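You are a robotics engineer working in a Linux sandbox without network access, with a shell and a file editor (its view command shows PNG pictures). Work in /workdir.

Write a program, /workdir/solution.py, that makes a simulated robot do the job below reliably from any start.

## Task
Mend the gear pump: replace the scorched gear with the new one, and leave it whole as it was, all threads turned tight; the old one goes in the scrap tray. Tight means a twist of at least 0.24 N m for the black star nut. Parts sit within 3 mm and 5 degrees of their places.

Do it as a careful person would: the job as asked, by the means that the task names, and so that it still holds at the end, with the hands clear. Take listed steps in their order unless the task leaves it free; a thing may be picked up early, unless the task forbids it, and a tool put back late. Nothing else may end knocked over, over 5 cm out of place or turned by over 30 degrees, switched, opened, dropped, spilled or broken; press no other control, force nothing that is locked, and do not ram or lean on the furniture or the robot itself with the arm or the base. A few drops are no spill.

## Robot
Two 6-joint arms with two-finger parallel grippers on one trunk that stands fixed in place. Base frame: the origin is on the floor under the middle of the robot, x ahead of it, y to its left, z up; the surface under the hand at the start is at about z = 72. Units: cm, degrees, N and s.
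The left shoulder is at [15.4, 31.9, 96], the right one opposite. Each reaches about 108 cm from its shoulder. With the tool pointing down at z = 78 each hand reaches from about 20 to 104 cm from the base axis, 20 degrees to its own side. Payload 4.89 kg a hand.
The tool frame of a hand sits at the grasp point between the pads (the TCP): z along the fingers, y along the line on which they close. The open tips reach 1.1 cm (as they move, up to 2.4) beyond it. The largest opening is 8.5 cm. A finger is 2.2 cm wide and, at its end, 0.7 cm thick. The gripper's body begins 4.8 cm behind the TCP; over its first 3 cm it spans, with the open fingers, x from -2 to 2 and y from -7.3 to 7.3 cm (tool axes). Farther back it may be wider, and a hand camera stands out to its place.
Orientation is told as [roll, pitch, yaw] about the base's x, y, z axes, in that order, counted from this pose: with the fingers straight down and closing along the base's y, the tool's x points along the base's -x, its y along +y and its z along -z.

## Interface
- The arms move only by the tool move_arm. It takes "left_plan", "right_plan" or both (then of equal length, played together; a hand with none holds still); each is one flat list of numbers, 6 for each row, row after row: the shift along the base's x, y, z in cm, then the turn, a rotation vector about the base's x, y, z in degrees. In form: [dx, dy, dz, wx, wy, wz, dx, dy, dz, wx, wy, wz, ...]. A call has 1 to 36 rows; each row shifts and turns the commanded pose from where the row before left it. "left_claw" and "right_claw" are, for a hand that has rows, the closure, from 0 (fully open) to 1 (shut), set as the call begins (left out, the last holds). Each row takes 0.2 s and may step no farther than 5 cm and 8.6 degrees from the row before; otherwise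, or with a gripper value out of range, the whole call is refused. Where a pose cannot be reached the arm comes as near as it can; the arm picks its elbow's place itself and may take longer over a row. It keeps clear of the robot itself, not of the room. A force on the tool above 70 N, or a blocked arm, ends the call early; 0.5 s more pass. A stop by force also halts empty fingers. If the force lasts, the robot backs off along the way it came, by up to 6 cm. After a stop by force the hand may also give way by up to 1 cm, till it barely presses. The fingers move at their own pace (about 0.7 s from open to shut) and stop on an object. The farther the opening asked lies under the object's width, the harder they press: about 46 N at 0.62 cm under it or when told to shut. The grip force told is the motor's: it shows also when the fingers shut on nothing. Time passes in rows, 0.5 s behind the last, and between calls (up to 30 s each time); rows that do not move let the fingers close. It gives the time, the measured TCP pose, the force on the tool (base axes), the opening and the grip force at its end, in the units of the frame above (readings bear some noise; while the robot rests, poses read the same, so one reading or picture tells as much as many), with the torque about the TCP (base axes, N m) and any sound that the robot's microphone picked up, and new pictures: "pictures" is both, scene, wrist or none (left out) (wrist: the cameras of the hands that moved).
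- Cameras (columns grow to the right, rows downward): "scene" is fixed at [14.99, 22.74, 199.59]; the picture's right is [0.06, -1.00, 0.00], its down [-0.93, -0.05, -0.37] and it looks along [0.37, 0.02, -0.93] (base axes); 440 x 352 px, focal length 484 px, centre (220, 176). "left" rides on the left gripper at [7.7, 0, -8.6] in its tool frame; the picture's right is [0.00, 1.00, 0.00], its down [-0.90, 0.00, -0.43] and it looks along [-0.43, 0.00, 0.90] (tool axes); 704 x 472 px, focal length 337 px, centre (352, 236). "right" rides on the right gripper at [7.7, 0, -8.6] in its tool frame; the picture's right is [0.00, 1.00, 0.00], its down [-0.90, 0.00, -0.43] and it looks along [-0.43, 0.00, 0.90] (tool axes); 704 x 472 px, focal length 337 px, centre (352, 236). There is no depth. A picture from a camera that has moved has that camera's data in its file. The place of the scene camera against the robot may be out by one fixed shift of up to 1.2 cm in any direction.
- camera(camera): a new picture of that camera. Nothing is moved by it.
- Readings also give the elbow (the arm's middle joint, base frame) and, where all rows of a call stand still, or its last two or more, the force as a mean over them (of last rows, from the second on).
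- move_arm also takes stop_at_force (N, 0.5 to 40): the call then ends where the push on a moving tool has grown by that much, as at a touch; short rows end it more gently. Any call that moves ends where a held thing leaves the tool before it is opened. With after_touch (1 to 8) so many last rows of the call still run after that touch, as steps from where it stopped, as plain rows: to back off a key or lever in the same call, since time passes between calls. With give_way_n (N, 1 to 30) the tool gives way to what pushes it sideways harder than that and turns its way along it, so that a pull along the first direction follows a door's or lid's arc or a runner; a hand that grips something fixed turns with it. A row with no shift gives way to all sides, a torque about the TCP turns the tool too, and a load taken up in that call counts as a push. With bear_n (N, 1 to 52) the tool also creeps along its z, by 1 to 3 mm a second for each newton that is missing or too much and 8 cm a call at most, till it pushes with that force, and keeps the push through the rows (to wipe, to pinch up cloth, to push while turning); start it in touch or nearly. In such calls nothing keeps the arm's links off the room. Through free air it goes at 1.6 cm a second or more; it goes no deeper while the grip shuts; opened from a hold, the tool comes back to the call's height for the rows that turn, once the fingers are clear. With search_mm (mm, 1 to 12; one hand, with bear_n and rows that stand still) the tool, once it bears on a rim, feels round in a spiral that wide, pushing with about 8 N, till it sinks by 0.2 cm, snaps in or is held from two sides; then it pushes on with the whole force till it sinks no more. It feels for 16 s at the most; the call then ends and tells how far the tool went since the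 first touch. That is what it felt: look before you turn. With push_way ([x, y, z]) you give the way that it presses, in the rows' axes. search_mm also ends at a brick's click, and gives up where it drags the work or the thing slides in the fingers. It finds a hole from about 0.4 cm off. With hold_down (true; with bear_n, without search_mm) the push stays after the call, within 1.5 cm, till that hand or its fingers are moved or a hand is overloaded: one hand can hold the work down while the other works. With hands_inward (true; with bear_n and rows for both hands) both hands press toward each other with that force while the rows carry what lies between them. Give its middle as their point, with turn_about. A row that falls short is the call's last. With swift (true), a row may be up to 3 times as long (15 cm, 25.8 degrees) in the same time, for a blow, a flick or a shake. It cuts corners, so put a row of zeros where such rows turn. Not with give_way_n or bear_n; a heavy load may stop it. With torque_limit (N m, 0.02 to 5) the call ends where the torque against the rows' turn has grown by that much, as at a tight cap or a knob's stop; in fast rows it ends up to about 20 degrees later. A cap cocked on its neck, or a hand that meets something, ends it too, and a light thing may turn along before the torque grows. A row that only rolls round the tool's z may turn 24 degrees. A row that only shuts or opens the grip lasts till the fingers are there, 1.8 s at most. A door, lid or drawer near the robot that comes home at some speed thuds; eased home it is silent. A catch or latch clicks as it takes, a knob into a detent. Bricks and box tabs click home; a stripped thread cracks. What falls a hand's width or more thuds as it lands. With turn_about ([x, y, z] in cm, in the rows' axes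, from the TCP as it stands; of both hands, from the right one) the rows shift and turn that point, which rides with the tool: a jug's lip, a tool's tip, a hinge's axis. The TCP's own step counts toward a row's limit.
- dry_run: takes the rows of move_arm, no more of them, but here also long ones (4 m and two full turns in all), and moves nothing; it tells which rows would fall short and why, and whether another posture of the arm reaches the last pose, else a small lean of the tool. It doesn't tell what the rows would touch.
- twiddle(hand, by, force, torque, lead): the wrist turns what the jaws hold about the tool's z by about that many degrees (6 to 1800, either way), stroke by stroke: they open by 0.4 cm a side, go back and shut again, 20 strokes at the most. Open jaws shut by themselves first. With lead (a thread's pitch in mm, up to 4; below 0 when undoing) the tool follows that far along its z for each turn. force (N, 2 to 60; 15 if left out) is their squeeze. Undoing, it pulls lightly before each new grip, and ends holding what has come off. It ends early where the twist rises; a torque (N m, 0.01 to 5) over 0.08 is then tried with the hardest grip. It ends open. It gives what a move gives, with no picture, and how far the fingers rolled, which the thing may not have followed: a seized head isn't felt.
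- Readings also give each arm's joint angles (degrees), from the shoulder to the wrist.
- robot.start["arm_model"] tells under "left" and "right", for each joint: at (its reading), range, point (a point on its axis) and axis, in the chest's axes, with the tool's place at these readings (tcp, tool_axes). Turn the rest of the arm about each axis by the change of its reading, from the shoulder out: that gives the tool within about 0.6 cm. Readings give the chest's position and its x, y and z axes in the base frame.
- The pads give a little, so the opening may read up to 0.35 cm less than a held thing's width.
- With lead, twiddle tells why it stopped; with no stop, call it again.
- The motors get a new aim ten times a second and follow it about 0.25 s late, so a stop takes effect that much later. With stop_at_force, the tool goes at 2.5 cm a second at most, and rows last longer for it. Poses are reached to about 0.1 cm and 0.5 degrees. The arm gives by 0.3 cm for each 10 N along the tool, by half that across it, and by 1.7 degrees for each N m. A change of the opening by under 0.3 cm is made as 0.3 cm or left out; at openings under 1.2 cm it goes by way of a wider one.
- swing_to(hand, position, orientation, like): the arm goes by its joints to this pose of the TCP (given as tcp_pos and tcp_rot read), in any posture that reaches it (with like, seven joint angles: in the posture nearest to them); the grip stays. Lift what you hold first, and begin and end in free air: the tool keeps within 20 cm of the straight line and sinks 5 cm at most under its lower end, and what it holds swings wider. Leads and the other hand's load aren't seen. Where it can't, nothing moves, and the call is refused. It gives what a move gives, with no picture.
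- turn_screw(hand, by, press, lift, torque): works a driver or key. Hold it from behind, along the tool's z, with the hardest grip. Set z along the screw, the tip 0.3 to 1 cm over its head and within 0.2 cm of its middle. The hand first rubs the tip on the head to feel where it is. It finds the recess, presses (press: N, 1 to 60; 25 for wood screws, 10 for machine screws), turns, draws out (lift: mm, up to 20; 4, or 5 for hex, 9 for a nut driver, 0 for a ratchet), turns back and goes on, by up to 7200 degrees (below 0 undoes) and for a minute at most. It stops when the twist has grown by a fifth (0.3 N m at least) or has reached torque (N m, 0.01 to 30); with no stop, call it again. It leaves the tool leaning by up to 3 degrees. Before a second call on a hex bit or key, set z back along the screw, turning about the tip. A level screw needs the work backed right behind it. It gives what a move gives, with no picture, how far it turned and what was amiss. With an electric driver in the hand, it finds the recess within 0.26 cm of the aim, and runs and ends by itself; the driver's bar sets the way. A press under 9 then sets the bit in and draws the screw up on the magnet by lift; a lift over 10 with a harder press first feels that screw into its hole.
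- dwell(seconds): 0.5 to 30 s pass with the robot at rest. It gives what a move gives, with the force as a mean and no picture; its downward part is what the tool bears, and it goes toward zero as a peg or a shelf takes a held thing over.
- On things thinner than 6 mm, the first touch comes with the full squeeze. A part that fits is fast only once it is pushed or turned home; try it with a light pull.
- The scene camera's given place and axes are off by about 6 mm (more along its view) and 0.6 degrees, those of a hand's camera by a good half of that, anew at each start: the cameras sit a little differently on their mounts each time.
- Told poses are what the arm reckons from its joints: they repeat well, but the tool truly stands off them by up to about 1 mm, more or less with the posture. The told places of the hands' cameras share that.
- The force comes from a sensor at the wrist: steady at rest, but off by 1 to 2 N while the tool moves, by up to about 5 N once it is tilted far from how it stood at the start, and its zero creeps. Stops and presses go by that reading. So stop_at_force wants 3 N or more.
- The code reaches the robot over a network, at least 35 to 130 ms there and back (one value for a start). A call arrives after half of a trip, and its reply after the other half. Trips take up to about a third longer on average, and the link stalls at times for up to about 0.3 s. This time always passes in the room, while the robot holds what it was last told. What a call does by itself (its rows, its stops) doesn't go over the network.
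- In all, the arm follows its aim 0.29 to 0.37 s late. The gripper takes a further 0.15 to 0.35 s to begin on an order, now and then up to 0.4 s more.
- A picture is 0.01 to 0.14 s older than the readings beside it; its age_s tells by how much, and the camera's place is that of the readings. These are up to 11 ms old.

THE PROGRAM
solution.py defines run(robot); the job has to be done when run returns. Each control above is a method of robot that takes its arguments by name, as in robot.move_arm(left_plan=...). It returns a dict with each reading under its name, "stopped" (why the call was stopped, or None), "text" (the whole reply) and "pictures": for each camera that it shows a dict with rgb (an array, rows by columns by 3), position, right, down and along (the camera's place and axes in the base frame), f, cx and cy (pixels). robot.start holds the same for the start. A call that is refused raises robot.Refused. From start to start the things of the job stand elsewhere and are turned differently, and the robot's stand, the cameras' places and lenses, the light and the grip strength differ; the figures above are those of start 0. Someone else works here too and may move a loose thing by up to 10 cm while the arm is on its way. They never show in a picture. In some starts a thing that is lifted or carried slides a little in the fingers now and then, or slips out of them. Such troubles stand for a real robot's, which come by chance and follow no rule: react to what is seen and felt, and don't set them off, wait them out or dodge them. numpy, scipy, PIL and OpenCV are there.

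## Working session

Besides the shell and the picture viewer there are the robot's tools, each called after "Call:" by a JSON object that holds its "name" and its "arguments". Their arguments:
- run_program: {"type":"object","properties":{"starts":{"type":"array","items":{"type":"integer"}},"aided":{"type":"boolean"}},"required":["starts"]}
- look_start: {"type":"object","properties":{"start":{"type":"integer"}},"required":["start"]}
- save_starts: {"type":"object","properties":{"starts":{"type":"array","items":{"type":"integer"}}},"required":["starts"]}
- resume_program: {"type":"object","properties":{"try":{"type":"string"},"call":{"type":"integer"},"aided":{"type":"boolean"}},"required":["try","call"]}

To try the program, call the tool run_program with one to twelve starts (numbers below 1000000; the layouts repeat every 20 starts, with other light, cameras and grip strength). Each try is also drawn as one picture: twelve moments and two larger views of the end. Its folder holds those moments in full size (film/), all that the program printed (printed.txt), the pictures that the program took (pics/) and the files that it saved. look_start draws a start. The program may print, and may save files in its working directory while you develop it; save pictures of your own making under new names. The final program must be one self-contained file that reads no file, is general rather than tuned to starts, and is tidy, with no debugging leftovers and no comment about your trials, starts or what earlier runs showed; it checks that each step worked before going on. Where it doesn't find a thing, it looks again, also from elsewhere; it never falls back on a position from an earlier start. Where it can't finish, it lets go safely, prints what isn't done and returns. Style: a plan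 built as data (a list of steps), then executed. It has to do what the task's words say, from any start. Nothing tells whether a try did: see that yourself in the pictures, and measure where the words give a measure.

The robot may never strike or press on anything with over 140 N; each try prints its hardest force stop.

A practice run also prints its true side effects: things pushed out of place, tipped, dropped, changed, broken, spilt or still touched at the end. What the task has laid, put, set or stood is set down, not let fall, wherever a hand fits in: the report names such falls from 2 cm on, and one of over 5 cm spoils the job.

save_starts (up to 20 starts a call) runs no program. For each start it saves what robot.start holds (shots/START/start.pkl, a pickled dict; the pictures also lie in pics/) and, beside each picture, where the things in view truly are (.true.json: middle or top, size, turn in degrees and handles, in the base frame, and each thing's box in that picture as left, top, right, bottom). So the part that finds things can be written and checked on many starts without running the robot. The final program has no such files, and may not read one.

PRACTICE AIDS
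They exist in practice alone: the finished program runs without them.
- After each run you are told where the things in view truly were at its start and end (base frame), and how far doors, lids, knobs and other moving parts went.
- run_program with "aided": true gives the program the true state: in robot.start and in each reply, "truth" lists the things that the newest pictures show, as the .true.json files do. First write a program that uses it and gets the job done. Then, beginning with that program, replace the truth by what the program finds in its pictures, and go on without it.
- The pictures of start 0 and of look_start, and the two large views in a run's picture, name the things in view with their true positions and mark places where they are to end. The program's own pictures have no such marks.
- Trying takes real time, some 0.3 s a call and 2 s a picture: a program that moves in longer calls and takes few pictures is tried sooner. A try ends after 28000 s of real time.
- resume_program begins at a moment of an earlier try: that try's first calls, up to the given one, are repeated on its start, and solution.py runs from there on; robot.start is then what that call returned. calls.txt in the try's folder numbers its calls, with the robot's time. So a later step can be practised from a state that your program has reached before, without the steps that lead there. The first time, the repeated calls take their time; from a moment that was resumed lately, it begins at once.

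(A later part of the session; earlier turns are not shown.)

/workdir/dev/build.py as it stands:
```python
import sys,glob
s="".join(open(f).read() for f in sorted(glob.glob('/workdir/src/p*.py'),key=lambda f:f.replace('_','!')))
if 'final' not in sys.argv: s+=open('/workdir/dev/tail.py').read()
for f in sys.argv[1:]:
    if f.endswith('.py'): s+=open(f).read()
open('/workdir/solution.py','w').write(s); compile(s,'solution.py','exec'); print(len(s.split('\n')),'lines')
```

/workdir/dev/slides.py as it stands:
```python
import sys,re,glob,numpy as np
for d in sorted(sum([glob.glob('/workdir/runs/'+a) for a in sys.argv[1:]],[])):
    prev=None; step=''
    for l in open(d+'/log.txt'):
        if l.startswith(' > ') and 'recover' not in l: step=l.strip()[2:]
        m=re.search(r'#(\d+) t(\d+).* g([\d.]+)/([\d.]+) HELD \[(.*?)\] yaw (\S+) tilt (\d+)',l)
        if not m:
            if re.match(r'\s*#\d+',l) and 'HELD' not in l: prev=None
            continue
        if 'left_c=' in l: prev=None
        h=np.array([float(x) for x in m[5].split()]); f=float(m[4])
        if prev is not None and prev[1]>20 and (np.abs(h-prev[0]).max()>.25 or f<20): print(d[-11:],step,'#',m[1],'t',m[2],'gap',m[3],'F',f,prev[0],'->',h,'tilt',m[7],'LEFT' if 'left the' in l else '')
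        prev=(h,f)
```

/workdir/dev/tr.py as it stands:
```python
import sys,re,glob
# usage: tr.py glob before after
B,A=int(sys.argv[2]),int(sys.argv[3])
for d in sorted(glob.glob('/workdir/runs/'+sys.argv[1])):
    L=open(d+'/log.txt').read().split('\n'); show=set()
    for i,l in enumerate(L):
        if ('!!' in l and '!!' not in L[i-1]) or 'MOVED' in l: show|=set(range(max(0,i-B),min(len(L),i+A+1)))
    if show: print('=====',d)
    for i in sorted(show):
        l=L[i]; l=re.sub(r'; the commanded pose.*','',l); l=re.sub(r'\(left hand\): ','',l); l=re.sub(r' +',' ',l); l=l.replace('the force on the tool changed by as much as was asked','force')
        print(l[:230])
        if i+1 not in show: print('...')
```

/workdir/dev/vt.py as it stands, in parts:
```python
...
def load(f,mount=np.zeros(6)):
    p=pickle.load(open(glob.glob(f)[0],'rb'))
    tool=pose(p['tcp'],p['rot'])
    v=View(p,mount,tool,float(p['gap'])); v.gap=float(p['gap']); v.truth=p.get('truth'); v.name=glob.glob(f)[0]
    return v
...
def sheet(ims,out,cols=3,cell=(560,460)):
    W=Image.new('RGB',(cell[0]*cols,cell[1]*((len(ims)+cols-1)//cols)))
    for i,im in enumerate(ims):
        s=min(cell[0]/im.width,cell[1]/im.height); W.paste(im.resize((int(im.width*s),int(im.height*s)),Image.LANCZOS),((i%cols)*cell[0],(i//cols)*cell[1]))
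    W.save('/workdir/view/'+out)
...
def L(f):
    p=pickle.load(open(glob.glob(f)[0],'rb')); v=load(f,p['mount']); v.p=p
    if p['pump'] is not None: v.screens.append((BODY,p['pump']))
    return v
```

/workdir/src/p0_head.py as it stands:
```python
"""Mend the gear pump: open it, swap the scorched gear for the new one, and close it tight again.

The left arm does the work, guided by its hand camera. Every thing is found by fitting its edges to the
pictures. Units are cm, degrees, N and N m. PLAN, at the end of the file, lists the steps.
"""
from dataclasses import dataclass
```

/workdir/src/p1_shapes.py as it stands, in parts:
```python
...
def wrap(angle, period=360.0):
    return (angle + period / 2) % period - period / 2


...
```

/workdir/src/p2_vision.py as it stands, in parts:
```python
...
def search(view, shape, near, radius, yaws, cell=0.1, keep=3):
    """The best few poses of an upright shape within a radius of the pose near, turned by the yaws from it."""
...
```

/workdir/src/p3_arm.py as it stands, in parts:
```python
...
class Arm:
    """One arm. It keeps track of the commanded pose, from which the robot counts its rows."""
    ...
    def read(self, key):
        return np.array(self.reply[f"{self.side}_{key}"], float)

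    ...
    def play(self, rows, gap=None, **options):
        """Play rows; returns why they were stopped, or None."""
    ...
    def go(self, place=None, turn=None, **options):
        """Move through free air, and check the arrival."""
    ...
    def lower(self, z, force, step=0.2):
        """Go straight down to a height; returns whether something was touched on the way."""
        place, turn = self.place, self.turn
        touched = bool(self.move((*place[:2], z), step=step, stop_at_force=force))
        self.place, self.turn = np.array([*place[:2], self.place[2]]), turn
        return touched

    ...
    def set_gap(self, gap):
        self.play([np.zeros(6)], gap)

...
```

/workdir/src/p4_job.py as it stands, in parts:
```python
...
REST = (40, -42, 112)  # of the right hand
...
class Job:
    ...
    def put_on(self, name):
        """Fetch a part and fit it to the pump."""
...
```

```bash
cd /workdir && python - <<'E'
import pickle,glob,re
for s in (20,22,23,24,25,26):
    d=f'runs/019_start{s}'; L=open(d+'/log.txt').read().split('\n'); on=False; out=[]
    for i,l in enumerate(L):
        if '> put_on( second nut' in l: on=True
        if '> put_on( first nut' in l: out.append('|')
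        if on and '> nut_rise' in l:
            n=[re.search(r'PIC (v\d+)',x) for x in L[i:i+4]]; n=[m for m in n if m][0][1]
            p=pickle.load(open(f'{d}/{n}.pkl','rb'))
            t=min([t for t in p['truth'] if 'nut' in t['name']],key=lambda t:abs(t['centre'][1]-p['tcp'][1])+abs(t['centre'][0]-p['tcp'][0]))
            out.append(f"{t['centre'][2]}/{t['foot_top_z'][0]}")
    print(s,*out)
E
for s in 25 26; do grep -A40 "> put_on( second nut" runs/019_start$s/log.txt | grep -A16 "> insert" | cut -c1-190 | sed 's/(left hand.*//' ; done
```

```text
20 82.9/81.9 82.8/81.8 82.7/81.6 82.6/81.5 82.5/81.4 82.4/81.3 82.3/81.2 | 82.9/81.9 82.8/81.8 82.7/81.6 82.6/81.5 82.5/81.4 82.4/81.3 82.3/81.2 82.3/81.2 82.3/81.2
22 82.9/81.9 82.8/81.8 82.7/81.6 82.6/81.5 82.5/81.4 82.4/81.3 82.3/81.2 | 82.9/81.9 82.8/81.8 82.7/81.6 82.6/81.5 82.5/81.4 82.4/81.3 82.3/81.2 82.3/81.2 82.3/81.2
23 82.9/81.9 82.8/81.8 82.7/81.6 82.6/81.5 82.5/81.4 82.4/81.3 82.3/81.2 | 82.9/81.9 82.8/81.8 82.7/81.6 82.6/81.5 82.5/81.4 82.4/81.3 82.3/81.2 82.3/81.2 82.3/81.2
24 82.9/81.9 82.8/81.8 82.7/81.6 82.6/81.5 82.5/81.4 82.4/81.3 82.3/81.2 | 82.9/81.9 82.8/81.8 82.7/81.6 82.6/81.5 82.5/81.4 82.4/81.3 82.3/81.2 82.3/81.2 82.3/81.2
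25 82.9/81.9 82.8/81.8 82.7/81.6 82.6/81.5 82.5/81.4 82.4/81.3 82.3/81.2 | 82.9/81.9 82.8/81.8 82.7/81.6 82.6/81.5 82.5/81.4 82.4/81.3 82.3/81.2 82.3/81.2 82.3/81.2
26 83.0/81.9 82.8/81.8 82.7/81.7 82.6/81.6 82.5/81.5 82.4/81.4 82.3/81.2 82.3/81.2 | 83.0/81.9 82.8/81.8 82.7/81.7 82.6/81.6 82.5/81.5 82.4/81.3 82.3/81.2 82.3/81.2 82.3/81.2 82.3/81.2
  > insert( 149.50)
   #298 t507  p[49.36 20.33 86.79] r[  0.2   0.2 149.1] F[ 0.5 -0.8  0.5] Tz0.01 g3.29/42.4 HELD [ 0.1  -0.04 -2.19] yaw -11.0 tilt 0
   > check_grip()
    PIC v053 #299
     = locate( NUT <[49.4  20.29 83.56] [  0.1   0.3 130. ]> 0.15) -> (<[49.31 20.33 83.56] [  0.1   0.3 130. ]>, 0.68) 
     = locate( NUT <[49.31 20.33 83.56] [  0.1   0.3 130. ]> 1.20 180) -> (<[49.31 20.33 83.56] [  0.1   0.3 130.1]>, 0.68) 
     = locate( NUT <[49.31 20.32 83.16] [  0.1   0.3 130. ]> 1.20 180) -> (<[49.05 20.49 83.16] [  0.1   0.3 131.1]>, 0.37) 
     = locate( NUT <[49.45 20.24 83.56] [ -1.8   5.9 130. ]> 1.20 180) -> (<[49.47 20.24 83.56] [ -1.9   5.9 129.9]>, 0.40) 
     = locate( NUT <[49.17 20.41 83.57] [  2.1  -5.4 129.9]> 1.20 180) -> (<[49.18 20.42 83.57] [  2.2  -5.4 129.3]>, 0.39) 
     = locate( NUT <[49.45 20.24 83.16] [ -1.8   5.9 130. ]> 1.20 180) -> (<[49.23 20.36 83.14] [ -1.9   5.9 129.1]>, 0.34) 
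     = locate( NUT <[49.17 20.41 83.17] [  2.1  -5.4 129.9]> 1.20 180) -> (<[48.85 20.59 83.21] [  2.   -5.4 130.6]>, 0.48) 
     = locate( NUT <[49.63 20.13 83.59] [ -4.5  13.5 129.5]> 1.20 180) -> (<[49.65 20.14 83.6 ] [ -4.5  13.5 129.5]>, 0.22) 
     = locate( NUT <[48.99 20.52 83.62] [  4.8 -13.  129.5]> 1.20 180) -> (<[48.99 20.5  83.61] [  4.7 -13.  130. ]>, 0.31) 
     = locate( NUT <[49.31 20.33 83.96] [  0.1   0.3 130. ]> 1.20 180) -> (<[49.6  20.2  83.96] [  0.1   0.3 130.3]>, 0.33) 
     = locate( NUT <[49.31 20.32 82.76] [  0.1   0.3 130. ]> 1.20 180) -> (<[49.54 20.2  82.76] [  0.1   0.3 128.6]>, 0.29) 
     = locate( NUT <[49.63 20.13 83.19] [ -4.5  13.5 129.5]> 1.20 180) -> (<[49.49 20.22 83.15] [ -4.5  13.5 129.9]>, 0.27) 
     = locate( NUT <[48.99 20.51 83.22] [  4.8 -13.  129.5]> 1.20 180) -> (<[48.81 20.6  83.27] [  4.7 -13.  129.8]>, 0.33) 
  > insert( 147.70)
   #342 t595  p[44.35 20.09 86.48] r[  0.1   0.  147.5] F[ 0.2 -0.1  0. ] Tz0.02 g3.28/39.9 HELD [ 0.02 -0.12 -1.98] yaw -14.0 tilt 1
   > check_grip()
    PIC v059 #343
     = locate( NUT <[44.36 20.08 83.31] [  0.1   0.  127.1]> 0.15) -> (<[44.4  20.04 83.31] [  0.1   0.  125.4]>, 0.47) 
     = locate( NUT <[44.4  20.04 83.31] [  0.1   0.  125.4]> 1.20 180) -> (<[44.4  20.04 83.31] [  0.1   0.  125.2]>, 0.47) 
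     = locate( NUT <[44.4  20.04 82.91] [  0.1   0.  125.4]> 1.20 180) -> (<[44.12 20.24 82.91] [  0.1   0.  128.5]>, 0.48) 
     = locate( NUT <[44.53 19.95 83.32] [ -2.2   5.6 125.3]> 1.20 180) -> (<[44.57 19.97 83.32] [ -1.9   5.7 128.2]>, 0.43) 
     = locate( NUT <[44.27 20.12 83.31] [  2.4  -5.5 125.3]> 1.20 180) -> (<[44.26 20.14 83.31] [  2.4  -5.5 124.7]>, 0.27) 
     = locate( NUT <[44.53 19.95 82.92] [ -2.2   5.6 125.3]> 1.20 180) -> (<[44.23 20.09 82.89] [ -1.9   5.7 128.2]>, 0.27) 
     = locate( NUT <[44.27 20.12 82.91] [  2.4  -5.5 125.3]> 1.20 180) -> (<[44.   20.3  82.94] [  2.1  -5.6 128. ]>, 0.37) 
     = locate( NUT <[44.7  19.85 83.37] [ -5.3  13.  124.8]> 1.20 180) -> (<[44.78 19.81 83.39] [ -4.7  13.2 127.4]>, 0.27) 
     = locate( NUT <[44.1  20.23 83.33] [  5.5 -12.9 124.7]> 1.20 180) -> (<[44.16 20.14 83.31] [  6.  -12.7 122.3]>, 0.22) 
     = locate( NUT <[44.4  20.04 83.71] [  0.1   0.  125.4]> 1.20 180) -> (<[44.76 19.8  83.71] [  0.1   0.  128. ]>, 0.25) 
     = locate( NUT <[44.4  20.03 82.51] [  0.1   0.  125.4]> 1.20 180) -> (<[43.84 20.36 82.51] [  0.1   0.  131.2]>, 0.27) 
     = locate( NUT <[44.7  19.85 82.97] [ -5.3  13.  124.8]> 1.20 180) -> (<[44.45 19.94 82.9 ] [ -3.7  13.5 131.6]>, 0.20) 
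     = locate( NUT <[44.1  20.23 82.93] [  5.5 -12.9 124.7]> 1.20 180) -> (<[43.86 20.33 82.99] [  4.5 -13.3 128.9]>, 0.27) 
```

```bash
cd /workdir && cat > dev/t15.py <<'E'
exec(open('/workdir/dev/vt.py').read())
ims=[]
for f in sys.argv[1:]:
    v=L('/workdir/runs/'+f+'.pkl'); im=Image.fromarray(v.rgb.astype(np.uint8)); ImageDraw.Draw(im).text((3,3),f,fill=(255,255,0)); ims.append(im)
sheet(ims,'m1.png',cols=2,cell=(704,472))
E
grep -n "check_grip" -A1 runs/019_start26/log.txt | grep PIC | head -30 | tr '\n' ' '; python dev/t15.py 019_start26/v059 019_start25/v053 019_start26/v036 019_start26/v040
```

```text
166-    PIC v015 #88 278-    PIC v022 #160 323-    PIC v026 #179 353-    PIC v030 #198 398-    PIC v036 #223 447-    PIC v041 #245 470-    PIC v042 #252 491-    PIC v043 #257 512-    PIC v044 #262 533-    PIC v045 #267 554-    PIC v046 #272 579-    PIC v047 #281 625-    PIC v051 #302 655-    PIC v055 #321 688-    PIC v059 #343 832-    PIC v071 #421 
```

View /workdir/view/m1.png

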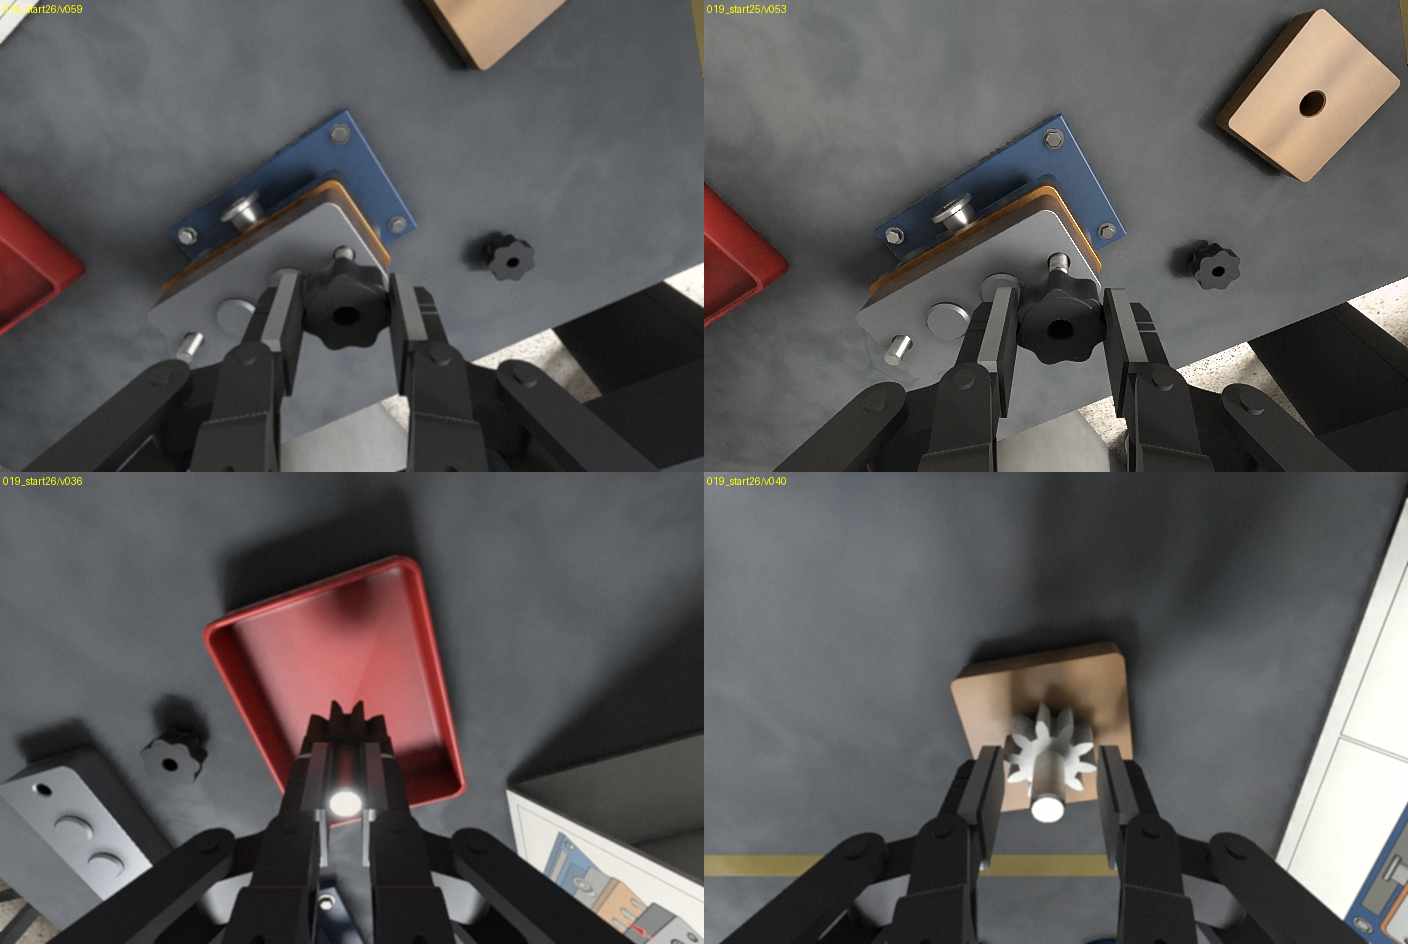

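```bash
cd /workdir && python dev/slides.py '017*' '018*' '019*' | cut -c1-200; python dev/tr.py '019_start28' 14 3 | head -40 | cut -c1-200; ls runs/019_start28/film
```

```text
017_start27 take_off( cover) # 184 t 306 gap 4.15 F 0.1 [-0.02 -0.03 -1.16] -> [ -1.68   1.92 -13.41] tilt 0 LEFT
018_start21 take_off( second nut) # 146 t 267 gap 3.2 F 34.9 [-0.04 -0.15 -2.  ] -> [ 0.12  0.11 -1.96] tilt 0 
018_start21 put_on( cover) # 297 t 479 gap 4.12 F 1.0 [-0.06  0.12 -1.2 ] -> [ 0.04  0.2  -5.8 ] tilt 0 LEFT
019_start23 put_on( wear plate) # 261 t 481 gap 2.39 F 1.7 [-0.06 -0.   -1.63] -> [ -0.02   0.29 -13.66] tilt 0 LEFT
019_start23 put_on( cover) # 298 t 544 gap 5.2 F 44.8 [ 0.05  0.04 -1.21] -> [-0.07  0.06 -1.84] tilt 0 
019_start27 take_off( cover) # 173 t 306 gap 5.24 F 0.0 [-0.11  0.04 -1.19] -> [-0.13  0.01 -2.68] tilt 0 
019_start28 put_on( wear plate) # 257 t 432 gap 0.36 F 1.8 [ 0.01 -0.03 -1.65] -> [ -7.29 -30.65 -81.21] tilt 53 LEFT
===== /workdir/runs/019_start28
 #249 t419 left_c=0.13 p[40.48 19.04 80.14] r[ -0.1 0.1 -90. ] F[ 1. -1.1 -0.1] Tz0.0 g7.45/0.1 
 PIC v043 #250
 = locate( PLATE <[40.49 19.05 71.96] [ 0. 0. -90.]> 2.00 15) -> (<[40.5 19.03 71.96] [ 0. 0. -90.]>, 0.90) 
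 > pick( wear plate)
 #251 t421 p[40.56 19.02 77.09] r[ -0.1 0.1 -90. ] F[ 0.8 -1.8 0.1] Tz0.01 g7.45/0.0 
 #252 t423 stop_a=6 p[40.49 19.03 74.1 ] r[ -0.1 0.1 -90. ] F[ 1.3 -0.5 -0.8] Tz0.0 g7.45/0.1 
 PIC v044 #253
 = locate( PLATE <[40.5 19.03 71.96] [ 0. 0. -90.]> 0.60 4) -> (<[40.49 19.02 71.96] [ 0. 0. -90.]>, 0.79) 
 #254 t426 left_c=1.00 p[40.44 19.03 74.1 ] r[ -0.2 0.1 -90. ] F[ 0.8 -1.1 -0.2] Tz-0.02 g5.8/40.6 HELD [ 0.03 -0.03 -1.7 ] yaw -90.0 tilt 0
 > lift()
 #255 t428 stop_a=20 p[40.49 19.01 78.7 ] r[ -0.2 0.1 -90. ] F[ 0.8 -1.1 -5.4] Tz-0.01 g5.8/40.7 HELD [ 0.01 0.02 -1.7 ] yaw -90.0 tilt 0
 > insert( -89.61)
 #256 t430 p[40.44 19.01 86.35] r[ -0.2 0.1 -90. ] F[ 1.4 -1.7 -5.6] Tz-0.02 g5.8/40.5 HELD [ 0.01 -0.03 -1.65] yaw -90.0 tilt 0
 #257 t432 p[54.42 15.06 86.37] r[ -0.1 -0.1 -89.8] F[ 0.5 -0.9 -0.6] Tz-0.01 g0.36/1.8 HELD [ -7.29 -30.65 -81.21] yaw 11.0 tilt 53 heard: thud stopped in row 6 the held thing left the tool
 !! insert Trouble('a move was stopped (stopped in row 6 the held thing left the tool
 !! put_on Trouble('a move was stopped (stopped in row 6 the held thing left the tool
 > recover()
 #258 t434 p[54.4 15.07 86.38] r[ -0.1 -0.1 -89.8] F[ 0.6 -1.1 -0.7] Tz-0.01 g0.0/29.7 HELD [-39.01 -38.31 -85.98] yaw 19.0 tilt 0
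...
 > hunt( wear plate)
 #285 t479 p[54.69 14.34 87.01] r[ 0. 0.1 -89.6] F[ 1.1 -1.1 -1.1] Tz-0.01 g7.45/0.1 
 #286 t483 left_c=0.00 p[59.66 14.35 93.95] r[ 0.1 22.1 0.1] F[-0.2 -1.1 -1.1] Tz-0.06 g8.53/0.1 
 #287 t484 left_c=0.00 p[59.64 14.34 93.94] r[ 0.1 22.1 0.1] F[-0.3 -1.4 -1.1] Tz-0.08 g8.53/0.1 
 PIC v053 #288
 = locate( PLATE <[45.85 5.36 71.96] [0. 0. 0.]> 4.50) -> (<[42.17 2.49 71.96] [ 0. 0. 90.5]>, 0.44) 
 = locate( PLATE <[45.85 14.36 71.96] [0. 0. 0.]> 4.50) -> (<[44.09 11.48 71.96] [0. 0. 0.4]>, 0.18) 
 = locate( PLATE <[45.85 23.36 71.96] [0. 0. 0.]> 4.50) -> (<[50.18 27.58 71.96] [ 0. 0. -62.9]>, 0.10) 
 = locate( PLATE <[54.85 5.36 71.96] [0. 0. 0.]> 4.50) -> (<[50.71 4.44 71.96] [0. 0. 0.7]>, 0.21) 
 = locate( PLATE <[54.85 14.36 71.96] [0. 0. 0.]> 4.50) -> (<[54.48 14.14 71.96] [ 0. 0. -89.9]>, 0.63) 
 = locate( PLATE <[54.85 23.36 71.96] [0. 0. 0.]> 4.50) -> (<[56.42 19.24 71.96] [ 0. 0. 90.5]>, 0.33) 
 = locate( PLATE <[63.85 5.36 71.96] [0. 0. 0.]> 4.50) -> (<[68.39 1.65 71.96] [ 0. 0. -22.8]>, 0.20) 
 = locate( PLATE <[63.85 14.36 71.96] [0. 0. 0.]> 4.50) -> (<[62.19 16.94 71.96] [ 0. 0. 90.4]>, 0.17) 
 = locate( PLATE <[63.85 23.36 71.96] [0. 0. 0.]> 4.50) -> (<[62.16 24.39 71.96] [ 0. 0. 90.]>, 0.17) 
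 !! find Trouble('the wear plate is not to be seen')
 !! put_on Trouble('the wear plate is not to be seen')
 > recover()
 #289 t488 p[59.64 14.34 93.94] r[ 0.1 22.1 0.1] F[-0.4 -1.1 -1. ] Tz-0.07 g8.53/0.1 
...
 > hunt( wear plate)
00_0s.png
01_34s.png
02_60s.png
03_88s.png
04_113s.png
05_139s.png
06_176s.png
07_222s.png
08_278s.png
09_362s.png
10_451s.png
11_546s.png
```

View /workdir/runs/019_start28/film.png

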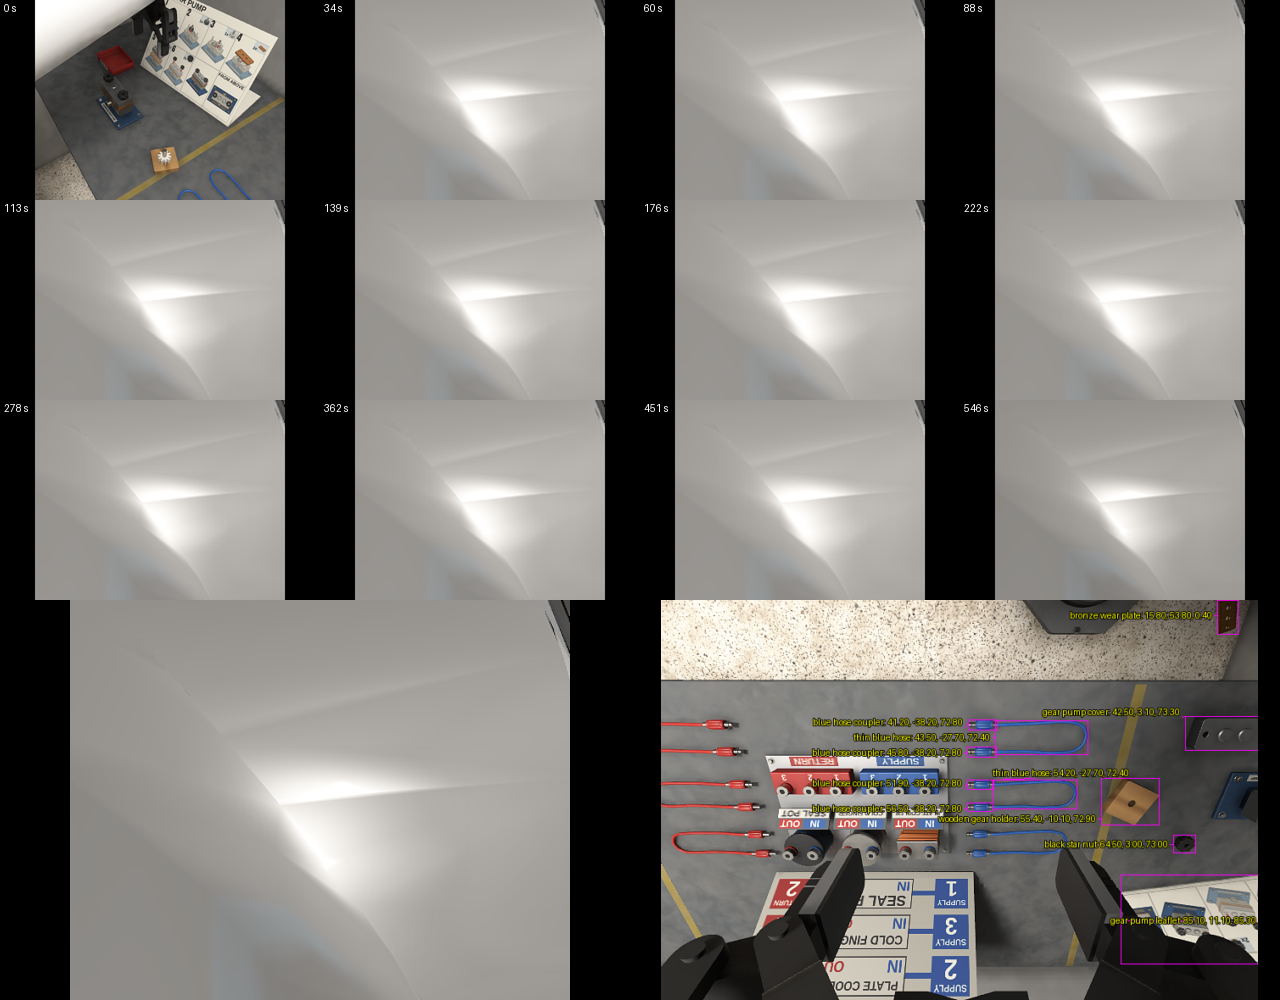

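```bash
cd /workdir
grep -n "> put_on( wear plate" -B3 runs/019_start25/log.txt | cut -c1-150; cat > dev/x1.py <<'E'

# ---- drop experiments
def T(robot,name,arm=None):
    r=robot.camera(camera="scene"); c=[t for t in r["truth"] if t["name"]==name]
    return c[0] if c else None
def run(robot):
    import pickle
    arm=Arm(robot,"left"); P=np.array([49.5,25,72.]); k=0
    right=Arm(robot,"right"); right.go(RESTX,(0,0,0))
    for name,g,w,drops in (("bronze wear plate",2.15,5.8,DP),("gear pump cover",2.6,5.2,DC)):
        for dx,dy in drops:
            arm.go((*arm.place[:2],95),(0,0,arm.turn[2])); arm.go((35,0,105),(0,0,0),gap=7.4); t=T(robot,name)
            if not t or 3<t["tilt"]<177 or t["foot_top_z"][0]>72.1 or t["centre"][2]<70: break
            c=np.array(t["centre"]); yaw=-90+wrap(t["yaw"]+90,180)
            try:
                arm.go((c[0],c[1],95),(0,0,yaw)); arm.go((c[0],c[1],78+g))
                if arm.lower(72+g,6,.4): print("blocked"); break
                arm.set_gap(0); arm.go((c[0],c[1],72+10.9+g),step=2); arm.go((P[0]+dx,P[1]+dy,72+10.9+g),(0,0,-90),step=3)
            except Trouble as e: print(e); break
            arm.set_gap(w+.35); arm.play([np.zeros(6)]*5); arm.set_gap(7.4); arm.go((*arm.place[:2],95)); k+=1
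            for j,(s,tr) in enumerate([((dx/2+5,dy,24),(0,22,0)),((dx/2,dy+4,24),(0,15,-70))]):
                arm.go(P+s,tr,gap=8.5); r=robot.camera(camera="left"); p=dict(r["pictures"]["left"]); p.update(truth=r.get("truth"),tcp=arm.read("tcp_pos"),rot=arm.read("tcp_rot"),gap=arm.gap,mount=None,pump=None,name=name)
                pickle.dump(p,open(f"d{k}_{j}.pkl","wb"))
            t=[t for t in r["truth"] if t["name"]==name] or [T(robot,name)]; t=t[0]
            print(name[-5:],(dx,dy),"->",t and ((np.array(t["centre"])-P).round(1),"yaw",t["yaw"],"tilt",t["tilt"]))
RESTX=(30,-62,100)
E
cat > dev/x1a.py <<'E'
DP=[(0,9),(0,7),(0,5.5),(0,3)]; DC=[(0,9),(0,7),(0,5.5),(0,3)]
E
python dev/build.py final dev/x1.py dev/x1a.py
```

```text
455-   #244 t424  p[49.49 23.33 87.01] r[   0.1    0.2 -100.2] F[ 0.6 -1.   0.1] Tz-0.01 g3.55/0.2 
456-  PIC v042 #245
457-  = locate( GEAR <[49.49 23.37 75.82] [  0.    0.  -71.9]> 0.60 180) -> (<[49.5  23.37 75.82] [  0.   0. -72.]>, 0.83) 
458: > put_on( wear plate)
1080 lines
```

Call:
{"name": "resume_program", "arguments": {"try": "runs/019_start25", "call": 245, "aided": true}}

```text
start 25: the program ran to its end; ended at 499 s after 41 calls; force stops 0; side effects: none; picture: runs/020_start25/film.png
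truly, at the start (base frame, cm): new gear middle [47.4, 4.4, 75.5], turned -62.0 degrees; bronze wear plate middle [49.5, 25.0, 78.6], turned -90.0 degrees; gear pump cover middle [49.5, 25.0, 80.3], turned -90.0 degrees; black star nut middle [49.5, 29.7, 82.3], turned -90.0 degrees; black star nut middle [49.5, 20.3, 82.3], turned -90.0 degrees; scrap top [60.0, 47.0, 72.4], turned -90.0 degrees; wooden gear holder middle [47.4, 4.4, 72.9], turned -62.0 degrees; scrap tray middle [60.0, 47.0, 73.5], turned -90.0 degrees; thin blue hose middle [59.9, -17.7, 72.4]; thin blue hose middle [49.2, -17.7, 72.4]; gear pump leaflet middle [80.9, 31.6, 85.3], turned -91.0 degrees; thin blue hose middle [38.5, -17.7, 72.4]
truly, at the end (base frame, cm): steel drive gear middle [49.5, 26.6, 78.3], turned -90.0 degrees; new gear middle [49.5, 23.4, 78.3], turned -72.0 degrees; bronze wear plate middle [53.6, 36.6, 73.2], turned -59.0 degrees; gear pump cover middle [47.4, 37.2, 74.3], turned -58.0 degrees; black star nut middle [39.5, 12.9, 73.0], turned -172.0 degrees; black star nut middle [39.5, 37.0, 73.0], turned -160.0 degrees; scorched gear middle [59.8, 46.9, 74.9], turned -54.0 degrees; scrap top [60.0, 47.0, 72.4], turned -90.0 degrees; wooden gear holder middle [47.4, 4.4, 72.9], turned -62.0 degrees; thin blue hose middle [38.5, -17.7, 72.4]; thin blue hose middle [49.2, -17.7, 72.4]; blue hose coupler middle [36.2, -28.2, 72.8], turned -127.0 degrees; blue hose coupler middle [40.8, -28.2, 72.8], turned -146.0 degrees; blue hose coupler middle [46.9, -28.2, 72.8], turned -127.0 degrees; thin blue hose middle [59.9, -17.7, 72.4]
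plate (0, 9) -> (array([ 3.8, 11.5,  1.2]), 'yaw', -59.0, 'tilt', 15)
cover (0, 9) -> (array([-2.1, 12.2,  2.3]), 'yaw', -58.0, 'tilt', 9)
```

```bash
cd /workdir && python dev/mont.py 2>&1 | tail -2; cat dev/mont.py; cat > dev/m2.py <<'E'
import sys,pickle,glob,numpy as np
from PIL import Image,ImageDraw
# m2.py cols width files...
cols,W=int(sys.argv[1]),int(sys.argv[2]); fs=sum([sorted(glob.glob('/workdir/runs/'+a)) for a in sys.argv[3:]],[]); H=int(W*472/704)
S=Image.new('RGB',(W*cols,H*((len(fs)+cols-1)//cols)))
for i,f in enumerate(fs):
    im=Image.fromarray(np.asarray(pickle.load(open(f,'rb'))['rgb']).astype(np.uint8)) if f.endswith('pkl') else Image.open(f).convert('RGB')
    s=min(W/im.width,H/im.height); im=im.resize((int(im.width*s),int(im.height*s)),Image.LANCZOS); ImageDraw.Draw(im).text((3,3),f[14:],fill=(255,255,0)); S.paste(im,(i%cols*W,i//cols*H))
S.save('/workdir/view/m1.png')
E
python dev/m2.py 3 470 '020_start25/d*.pkl' '020_start25/film/1*'
```

```text
                        ~~~~~~~~^^^
IndexError: list index out of range
import sys,pickle,os
from PIL import Image, ImageDraw
# usage: mont.py out cols scale [crop l,t,r,b|-] files...
out,cols,scale,crop=sys.argv[1],int(sys.argv[2]),float(sys.argv[3]),sys.argv[4]
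ims=[]
for f in sys.argv[5:]:
    im=Image.fromarray(pickle.load(open(f,'rb'))['rgb']) if f.endswith('pkl') else Image.open(f).convert('RGB')
    if crop!='-': im=im.crop(tuple(map(int,crop.split(','))))
    im=im.resize((int(im.width*scale),int(im.height*scale)),Image.BICUBIC)
    ImageDraw.Draw(im).text((3,3),'/'.join(f.split('/')[-3:])[-40:],fill=(255,255,0))
    ims.append(im)
w,h=max(i.width for i in ims),max(i.height for i in ims)
W=Image.new('RGB',(w*cols,h*((len(ims)+cols-1)//cols)))
for i,im in enumerate(ims): W.paste(im,((i%cols)*w,(i//cols)*h))
W.save(out)
```

View /workdir/view/m1.png

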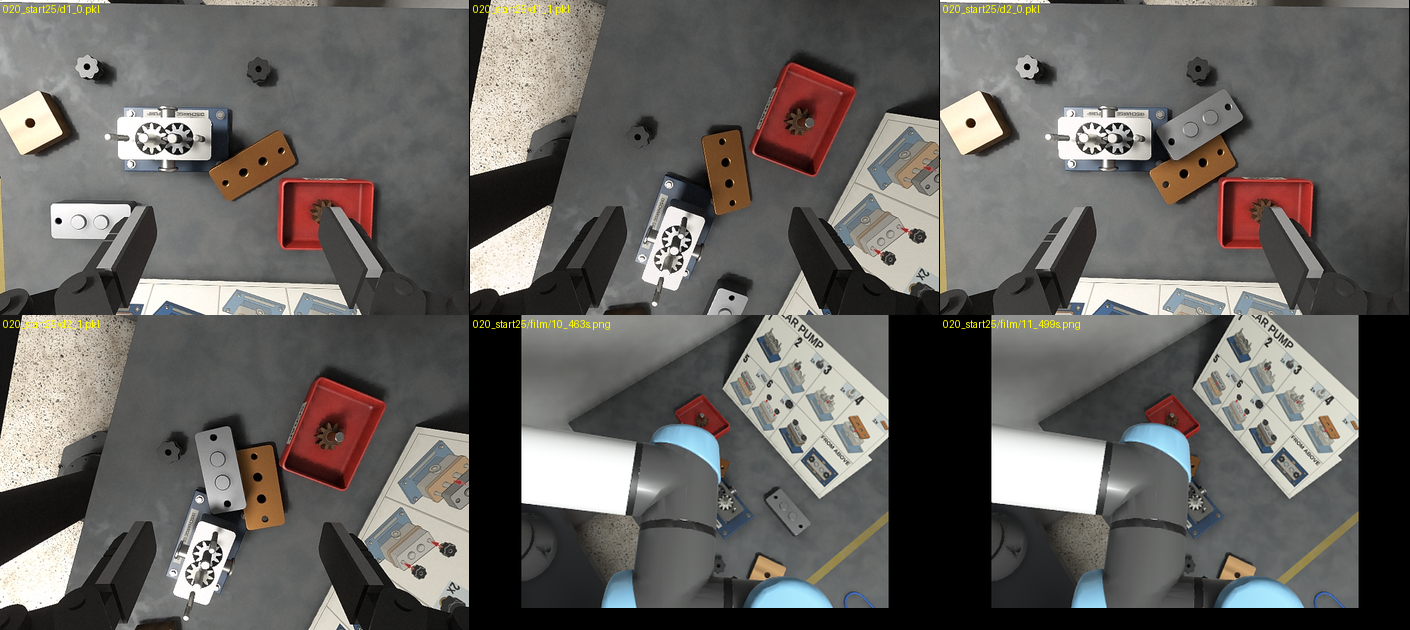

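```bash
cd /workdir && cat > dev/t16.py <<'E'
exec(open('/workdir/dev/vt.py').read())
def soft(rgb):
    grey=cv2.GaussianBlur(rgb,(0,0),0.7).mean(axis=2)
    fine,coarse=(np.hypot(*np.gradient(g)) for g in (grey,cv2.GaussianBlur(grey,(0,0),2)))
    s=coarse>np.percentile(coarse,99)
    flat=coarse<np.percentile(coarse,40)
    return coarse[s].mean()/fine[s].mean(), np.median(fine[flat]), np.median(grey)
for d in sorted(glob.glob('/workdir/runs/01[89]_*'))+sorted(glob.glob('/workdir/runs/013_*')):
    fs=sorted(glob.glob(d+'/*.pkl'))[1:60:5]
    r=np.array([soft(np.asarray(pickle.load(open(f,'rb'))['rgb'],np.float32)) for f in fs])
    print(d[-11:],r[:,0].round(2),'noise',np.median(r[:,1]).round(2),'grey',np.median(r[:,2]).round())
out=[]
for s in range(20):
    p=pickle.load(open(f'/workdir/shots/{s}/start.pkl','rb'))['pictures']
    out.append([soft(np.asarray(p[c]['rgb'],np.float32))[:2] for c in('left','right')])
out=np.array(out); print(out[:,0,0].round(2)); print(out[:,0,1].round(2)); print(out[:,1,0].round(2))
E
python dev/t16.py
```

```text
018_start21 [0.55 0.57 0.62 0.56 0.62 0.58 0.55 0.61 0.54 0.56 0.58 0.63] noise 0.45 grey 90.0
018_start27 [0.51 0.54 0.59 0.53 0.56 0.52] noise 0.36 grey 83.0
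019_start20 [0.6  0.61 0.61 0.6  0.63 0.61 0.56 0.62 0.56 0.57 0.58 0.66] noise 0.82 grey 114.0
019_start22 [0.53 0.55 0.6  0.56 0.57 0.56 0.52 0.53 0.52 0.56 0.61 0.62] noise 0.34 grey 89.0
019_start23 [0.56 0.59 0.6  0.55 0.63 0.57 0.58 0.56 0.57 0.57 0.58 0.52] noise 0.52 grey 103.0
019_start24 [0.55 0.57 0.61 0.56 0.59 0.55 0.54 0.57 0.55 0.55 0.62 0.61] noise 0.96 grey 84.0
019_start25 [0.5  0.52 0.57 0.52 0.51 0.48 0.53 0.59 0.5  0.49 0.53 0.59] noise 0.62 grey 98.0
019_start26 [0.63 0.63 0.66 0.63 0.6  0.64 0.62 0.63 0.62 0.59 0.63 0.61] noise 0.55 grey 97.0
019_start27 [0.51 0.54 0.59 0.53 0.57 0.57] noise 0.36 grey 80.0
019_start28 [0.61 0.62 0.64 0.62 0.54 0.64 0.58 0.65 0.58 0.58 0.58 0.58] noise 0.86 grey 88.0
/013_start1 [0.55 0.58 0.57 0.59 0.6  0.57 0.58 0.59 0.59 0.61 0.61 0.57] noise 0.48 grey 87.0
013_start16 [0.52 0.55 0.53 0.5  0.52 0.5 ] noise 0.84 grey 103.0
/013_start2 [0.5  0.56 0.55 0.5  0.53 0.54 0.53 0.53] noise 0.41 grey 99.0
/013_start3 [0.56 0.59 0.57 0.55 0.58 0.57 0.57 0.56 0.58 0.59 0.62 0.57] noise 0.37 grey 96.0
/013_start4 [0.59 0.6  0.58 0.57 0.57 0.59 0.58 0.58] noise 0.85 grey 106.0
/013_start8 [0.57 0.58 0.57 0.54 0.55 0.59 0.56 0.54] noise 0.44 grey 105.0
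[0.49 0.56 0.52 0.53 0.58 0.53 0.52 0.57 0.56 0.53 0.54 0.54 0.49 0.62 0.59 0.54 0.48 0.61 0.62 0.54]
[0.96 0.5  0.43 0.38 0.85 0.39 0.38 0.82 0.47 0.42 0.75 0.51 0.97 1.08 0.55 0.81 0.85 0.4  0.42 0.49]
[0.52 0.56 0.56 0.54 0.53 0.53 0.5  0.57 0.53 0.57 0.54 0.61 0.56 0.63 0.49 0.56 0.54 0.58 0.5  0.53]
```

```bash
cd /workdir && cat > dev/sc.py <<'E'
import sys,re,glob,numpy as np,collections
# score summary per run: min (median) by context
for d in sorted(sum([glob.glob('/workdir/runs/'+a) for a in sys.argv[1:]],[])):
    S=collections.OrderedDict(); ctx=[]
    for l in open(d+'/log.txt'):
        dep=len(l)-len(l.lstrip()); ctx=[c for c in ctx if c[0]<dep]
        m=re.match(r'\s*> (\w+)',l)
        if m: ctx.append((dep,m[1]))
        m=re.match(r'\s*= (locate|locate_in_hand)\( (\w+) .*\) -> \(.*, ([\d.]+)\)',l)
        if m and ctx:
            c=ctx[-1][1]
            if c in('check_grip','hunt','spot_by_colour') and m[1]=='locate': continue
            if c=='nut_rise' and '1.00)' in l: continue
            S.setdefault(m[2][:3]+':'+c[:5],[]).append(float(m[3]))
    print(d[-11:],' '.join(f"{k}={min(v)*100:.0f}" for k,v in sorted(S.items())))
E
python dev/sc.py '019*' '018_start21'
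```

```text
018_start21 COV:check=79 COV:find=84 COV:pick=78 COV:put_o=81 COV:set_d=91 GEA:check=65 GEA:find=79 GEA:inspe=61 GEA:pick=66 GEA:put_o=86 GEA:set_d=73 NUT:check=61 NUT:find=79 NUT:nut_r=63 NUT:pick=75 NUT:put_o=82 NUT:set_d=81 PLA:check=84 PLA:find=80 PLA:pick=79 PLA:put_o=78 PLA:set_d=94 WHO:measu=49
019_start20 COV:check=77 COV:find=78 COV:pick=68 COV:put_o=77 COV:set_d=83 GEA:check=53 GEA:find=65 GEA:inspe=68 GEA:pick=68 GEA:put_o=82 GEA:set_d=59 NUT:check=59 NUT:find=72 NUT:nut_r=56 NUT:pick=67 NUT:put_o=75 NUT:set_d=76 PLA:check=81 PLA:find=7 PLA:pick=75 PLA:put_o=74 PLA:set_d=90 WHO:measu=69
019_start22 COV:check=81 COV:find=83 COV:pick=74 COV:put_o=82 COV:set_d=85 GEA:check=57 GEA:find=74 GEA:inspe=72 GEA:pick=68 GEA:put_o=88 GEA:set_d=67 NUT:check=70 NUT:find=78 NUT:nut_r=63 NUT:pick=71 NUT:put_o=76 NUT:set_d=81 PLA:check=84 PLA:find=79 PLA:pick=77 PLA:put_o=79 PLA:set_d=93 WHO:measu=62
019_start23 COV:check=80 COV:find=82 COV:pick=75 COV:put_o=83 COV:set_d=93 GEA:check=57 GEA:find=66 GEA:inspe=71 GEA:pick=70 GEA:put_o=86 GEA:set_d=61 NUT:check=62 NUT:find=74 NUT:nut_r=62 NUT:pick=71 NUT:put_o=75 NUT:set_d=76 PLA:check=86 PLA:find=26 PLA:pick=70 PLA:put_o=75 PLA:set_d=94 WHO:measu=57
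019_start24 COV:check=78 COV:find=84 COV:pick=75 COV:put_o=82 COV:set_d=90 GEA:check=57 GEA:find=74 GEA:inspe=71 GEA:pick=69 GEA:put_o=80 GEA:set_d=63 NUT:check=68 NUT:find=74 NUT:nut_r=60 NUT:pick=62 NUT:put_o=73 NUT:set_d=75 PLA:check=83 PLA:find=78 PLA:pick=77 PLA:put_o=78 PLA:set_d=94 WHO:measu=82
019_start25 COV:check=79 COV:find=85 COV:pick=73 COV:put_o=84 COV:set_d=91 GEA:check=57 GEA:find=73 GEA:inspe=73 GEA:pick=69 GEA:put_o=83 GEA:set_d=66 NUT:check=68 NUT:find=79 NUT:nut_r=63 NUT:pick=74 NUT:put_o=79 NUT:set_d=83 PLA:check=83 PLA:find=80 PLA:pick=76 PLA:put_o=81 PLA:set_d=94 WHO:measu=54
019_start26 COV:check=75 COV:find=78 COV:pick=68 COV:put_o=77 COV:set_d=88 GEA:check=49 GEA:find=68 GEA:inspe=62 GEA:pick=64 GEA:put_o=80 GEA:set_d=57 NUT:check=58 NUT:find=68 NUT:nut_r=56 NUT:pick=62 NUT:put_o=57 NUT:set_d=71 PLA:check=84 PLA:find=74 PLA:pick=73 PLA:put_o=76 PLA:set_d=93 WHO:measu=62
019_start27 COV:check=40 COV:find=84 COV:pick=77 NUT:check=75 NUT:find=84 NUT:nut_r=69 NUT:pick=78 NUT:set_d=83 WHO:measu=69
019_start28 COV:check=75 COV:find=79 COV:pick=67 COV:set_d=87 GEA:check=52 GEA:find=69 GEA:inspe=66 GEA:pick=68 GEA:put_o=85 GEA:set_d=62 NUT:check=73 NUT:find=75 NUT:nut_r=62 NUT:pick=72 NUT:set_d=75 PLA:check=88 PLA:find=22 PLA:pick=76 PLA:set_d=91 WHO:measu=68
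```

```bash
cd /workdir && grep -n "PLATE" runs/019_start20/log.txt | cut -c1-170 | head -30; python - <<'E'
import pickle,glob
prev={}
for d in sorted(glob.glob('/workdir/runs/019_*'))+['/workdir/runs/018_start21']:
  prev={}
  for f in sorted(glob.glob(d+'/v*.pkl')):
    p=pickle.load(open(f,'rb'))
    for t in p['truth']:
        if t['name'] in('bronze wear plate','gear pump cover') and t['foot_top_z'][0]<72.1:
            c=[float(x) for x in t['centre']]+[t['yaw']]
            if t['name'] in prev and abs(prev[t['name']][0]-c[0])+abs(prev[t['name']][1]-c[1])>.5: print(f[-20:],t['name'],prev[t['name']],c,p['held'])
            prev[t['name']]=c
E
```

```text
321:   = locate( PLATE <[59.44 25.04 78.15] [  0.    0.  -89.9]> 2.00 15) -> (<[59.48 25.03 78.15] [  0.    0.  -90.1]>, 0.73) 
326:   = locate( PLATE <[59.48 25.03 78.15] [  0.    0.  -90.1]> 0.60 4) -> (<[59.45 25.03 78.15] [  0.    0.  -90.1]>, 0.75) 
336:    = locate_in_hand( PLATE <[-0.16  0.   -2.16] [0. 0. 0.]>) -> (<[-0.15  0.   -2.17] [-0.   0.4  0.4]>, 0.87) 
344:   = locate( PLATE <[45.44 33.04 71.95] [  0.    0.  -89.9]> 1.50 10) -> (<[45.4  32.95 71.95] [  0.    0.  -90.2]>, 0.90) 
461:   = locate( PLATE <[45.4  32.95 71.95] [  0.    0.  -90.2]> 2.00 15) -> (<[46.89 30.89 71.95] [   0.     0.  -106.1]>, 0.07) 
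467:    = locate( PLATE <[36.4  23.95 71.95] [0. 0. 0.]> 4.50) -> (<[36.81 22.79 71.95] [ 0.   0.  90.3]>, 0.24) 
468:    = locate( PLATE <[36.4  32.95 71.95] [0. 0. 0.]> 4.50) -> (<[36.8  36.29 71.95] [  0.    0.  -89.9]>, 0.26) 
469:    = locate( PLATE <[36.4  41.95 71.95] [0. 0. 0.]> 4.50) -> (<[36.79 38.51 71.95] [ 0.  0. 90.]>, 0.30) 
470:    = locate( PLATE <[45.4  23.95 71.95] [0. 0. 0.]> 4.50) -> (<[42.32 21.24 71.95] [  0.    0.  -86.7]>, 0.14) 
471:    = locate( PLATE <[45.4  32.95 71.95] [0. 0. 0.]> 4.50) -> (<[48.14 36.88 71.95] [  0.    0.  -89.6]>, 0.36) 
472:    = locate( PLATE <[45.4  41.95 71.95] [0. 0. 0.]> 4.50) -> (<[48.12 40.11 71.95] [ 0.   0.  90.4]>, 0.76) 
473:    = locate( PLATE <[54.4  23.95 71.95] [0. 0. 0.]> 4.50) -> (<[57.45 26.82 71.95] [  0.    0.  -88.2]>, 0.50) 
474:    = locate( PLATE <[54.4  32.95 71.95] [0. 0. 0.]> 4.50) -> (<[57.02 35.67 71.95] [0.  0.  1.3]>, 0.20) 
475:    = locate( PLATE <[54.4  41.95 71.95] [0. 0. 0.]> 4.50) -> (<[53.87 39.35 71.95] [ 0.   0.  90.3]>, 0.24) 
479:   = locate( PLATE <[48.12 40.11 71.95] [ 0.   0.  90.4]> 2.00 15) -> (<[48.17 40.08 71.95] [ 0.   0.  90.3]>, 0.91) 
484:   = locate( PLATE <[48.17 40.08 71.95] [ 0.   0.  90.3]> 0.60 4) -> (<[48.15 40.08 71.95] [ 0.   0.  90.3]>, 0.83) 
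494:    = locate_in_hand( PLATE <[-0.02  0.   -2.12] [0. 0. 0.]>) -> (<[ 0.02 -0.02 -2.21] [-0.1 -0.2  0.1]>, 0.81) 
504:  = locate( PLATE <[59.44 25.04 78.15] [  0.    0.  -89.9]> 0.60 6) -> (<[59.43 25.06 78.15] [  0.    0.  -90.3]>, 0.74) 
019_start20/v043.pkl bronze wear plate [45.4, 33.0, 72.4, -90.0] [48.2, 40.1, 72.4, -90.0] None
019_start28/v045.pkl bronze wear plate [40.5, 19.0, 72.4, -90.0] [15.8, 53.8, 0.4, 19.0] None
```

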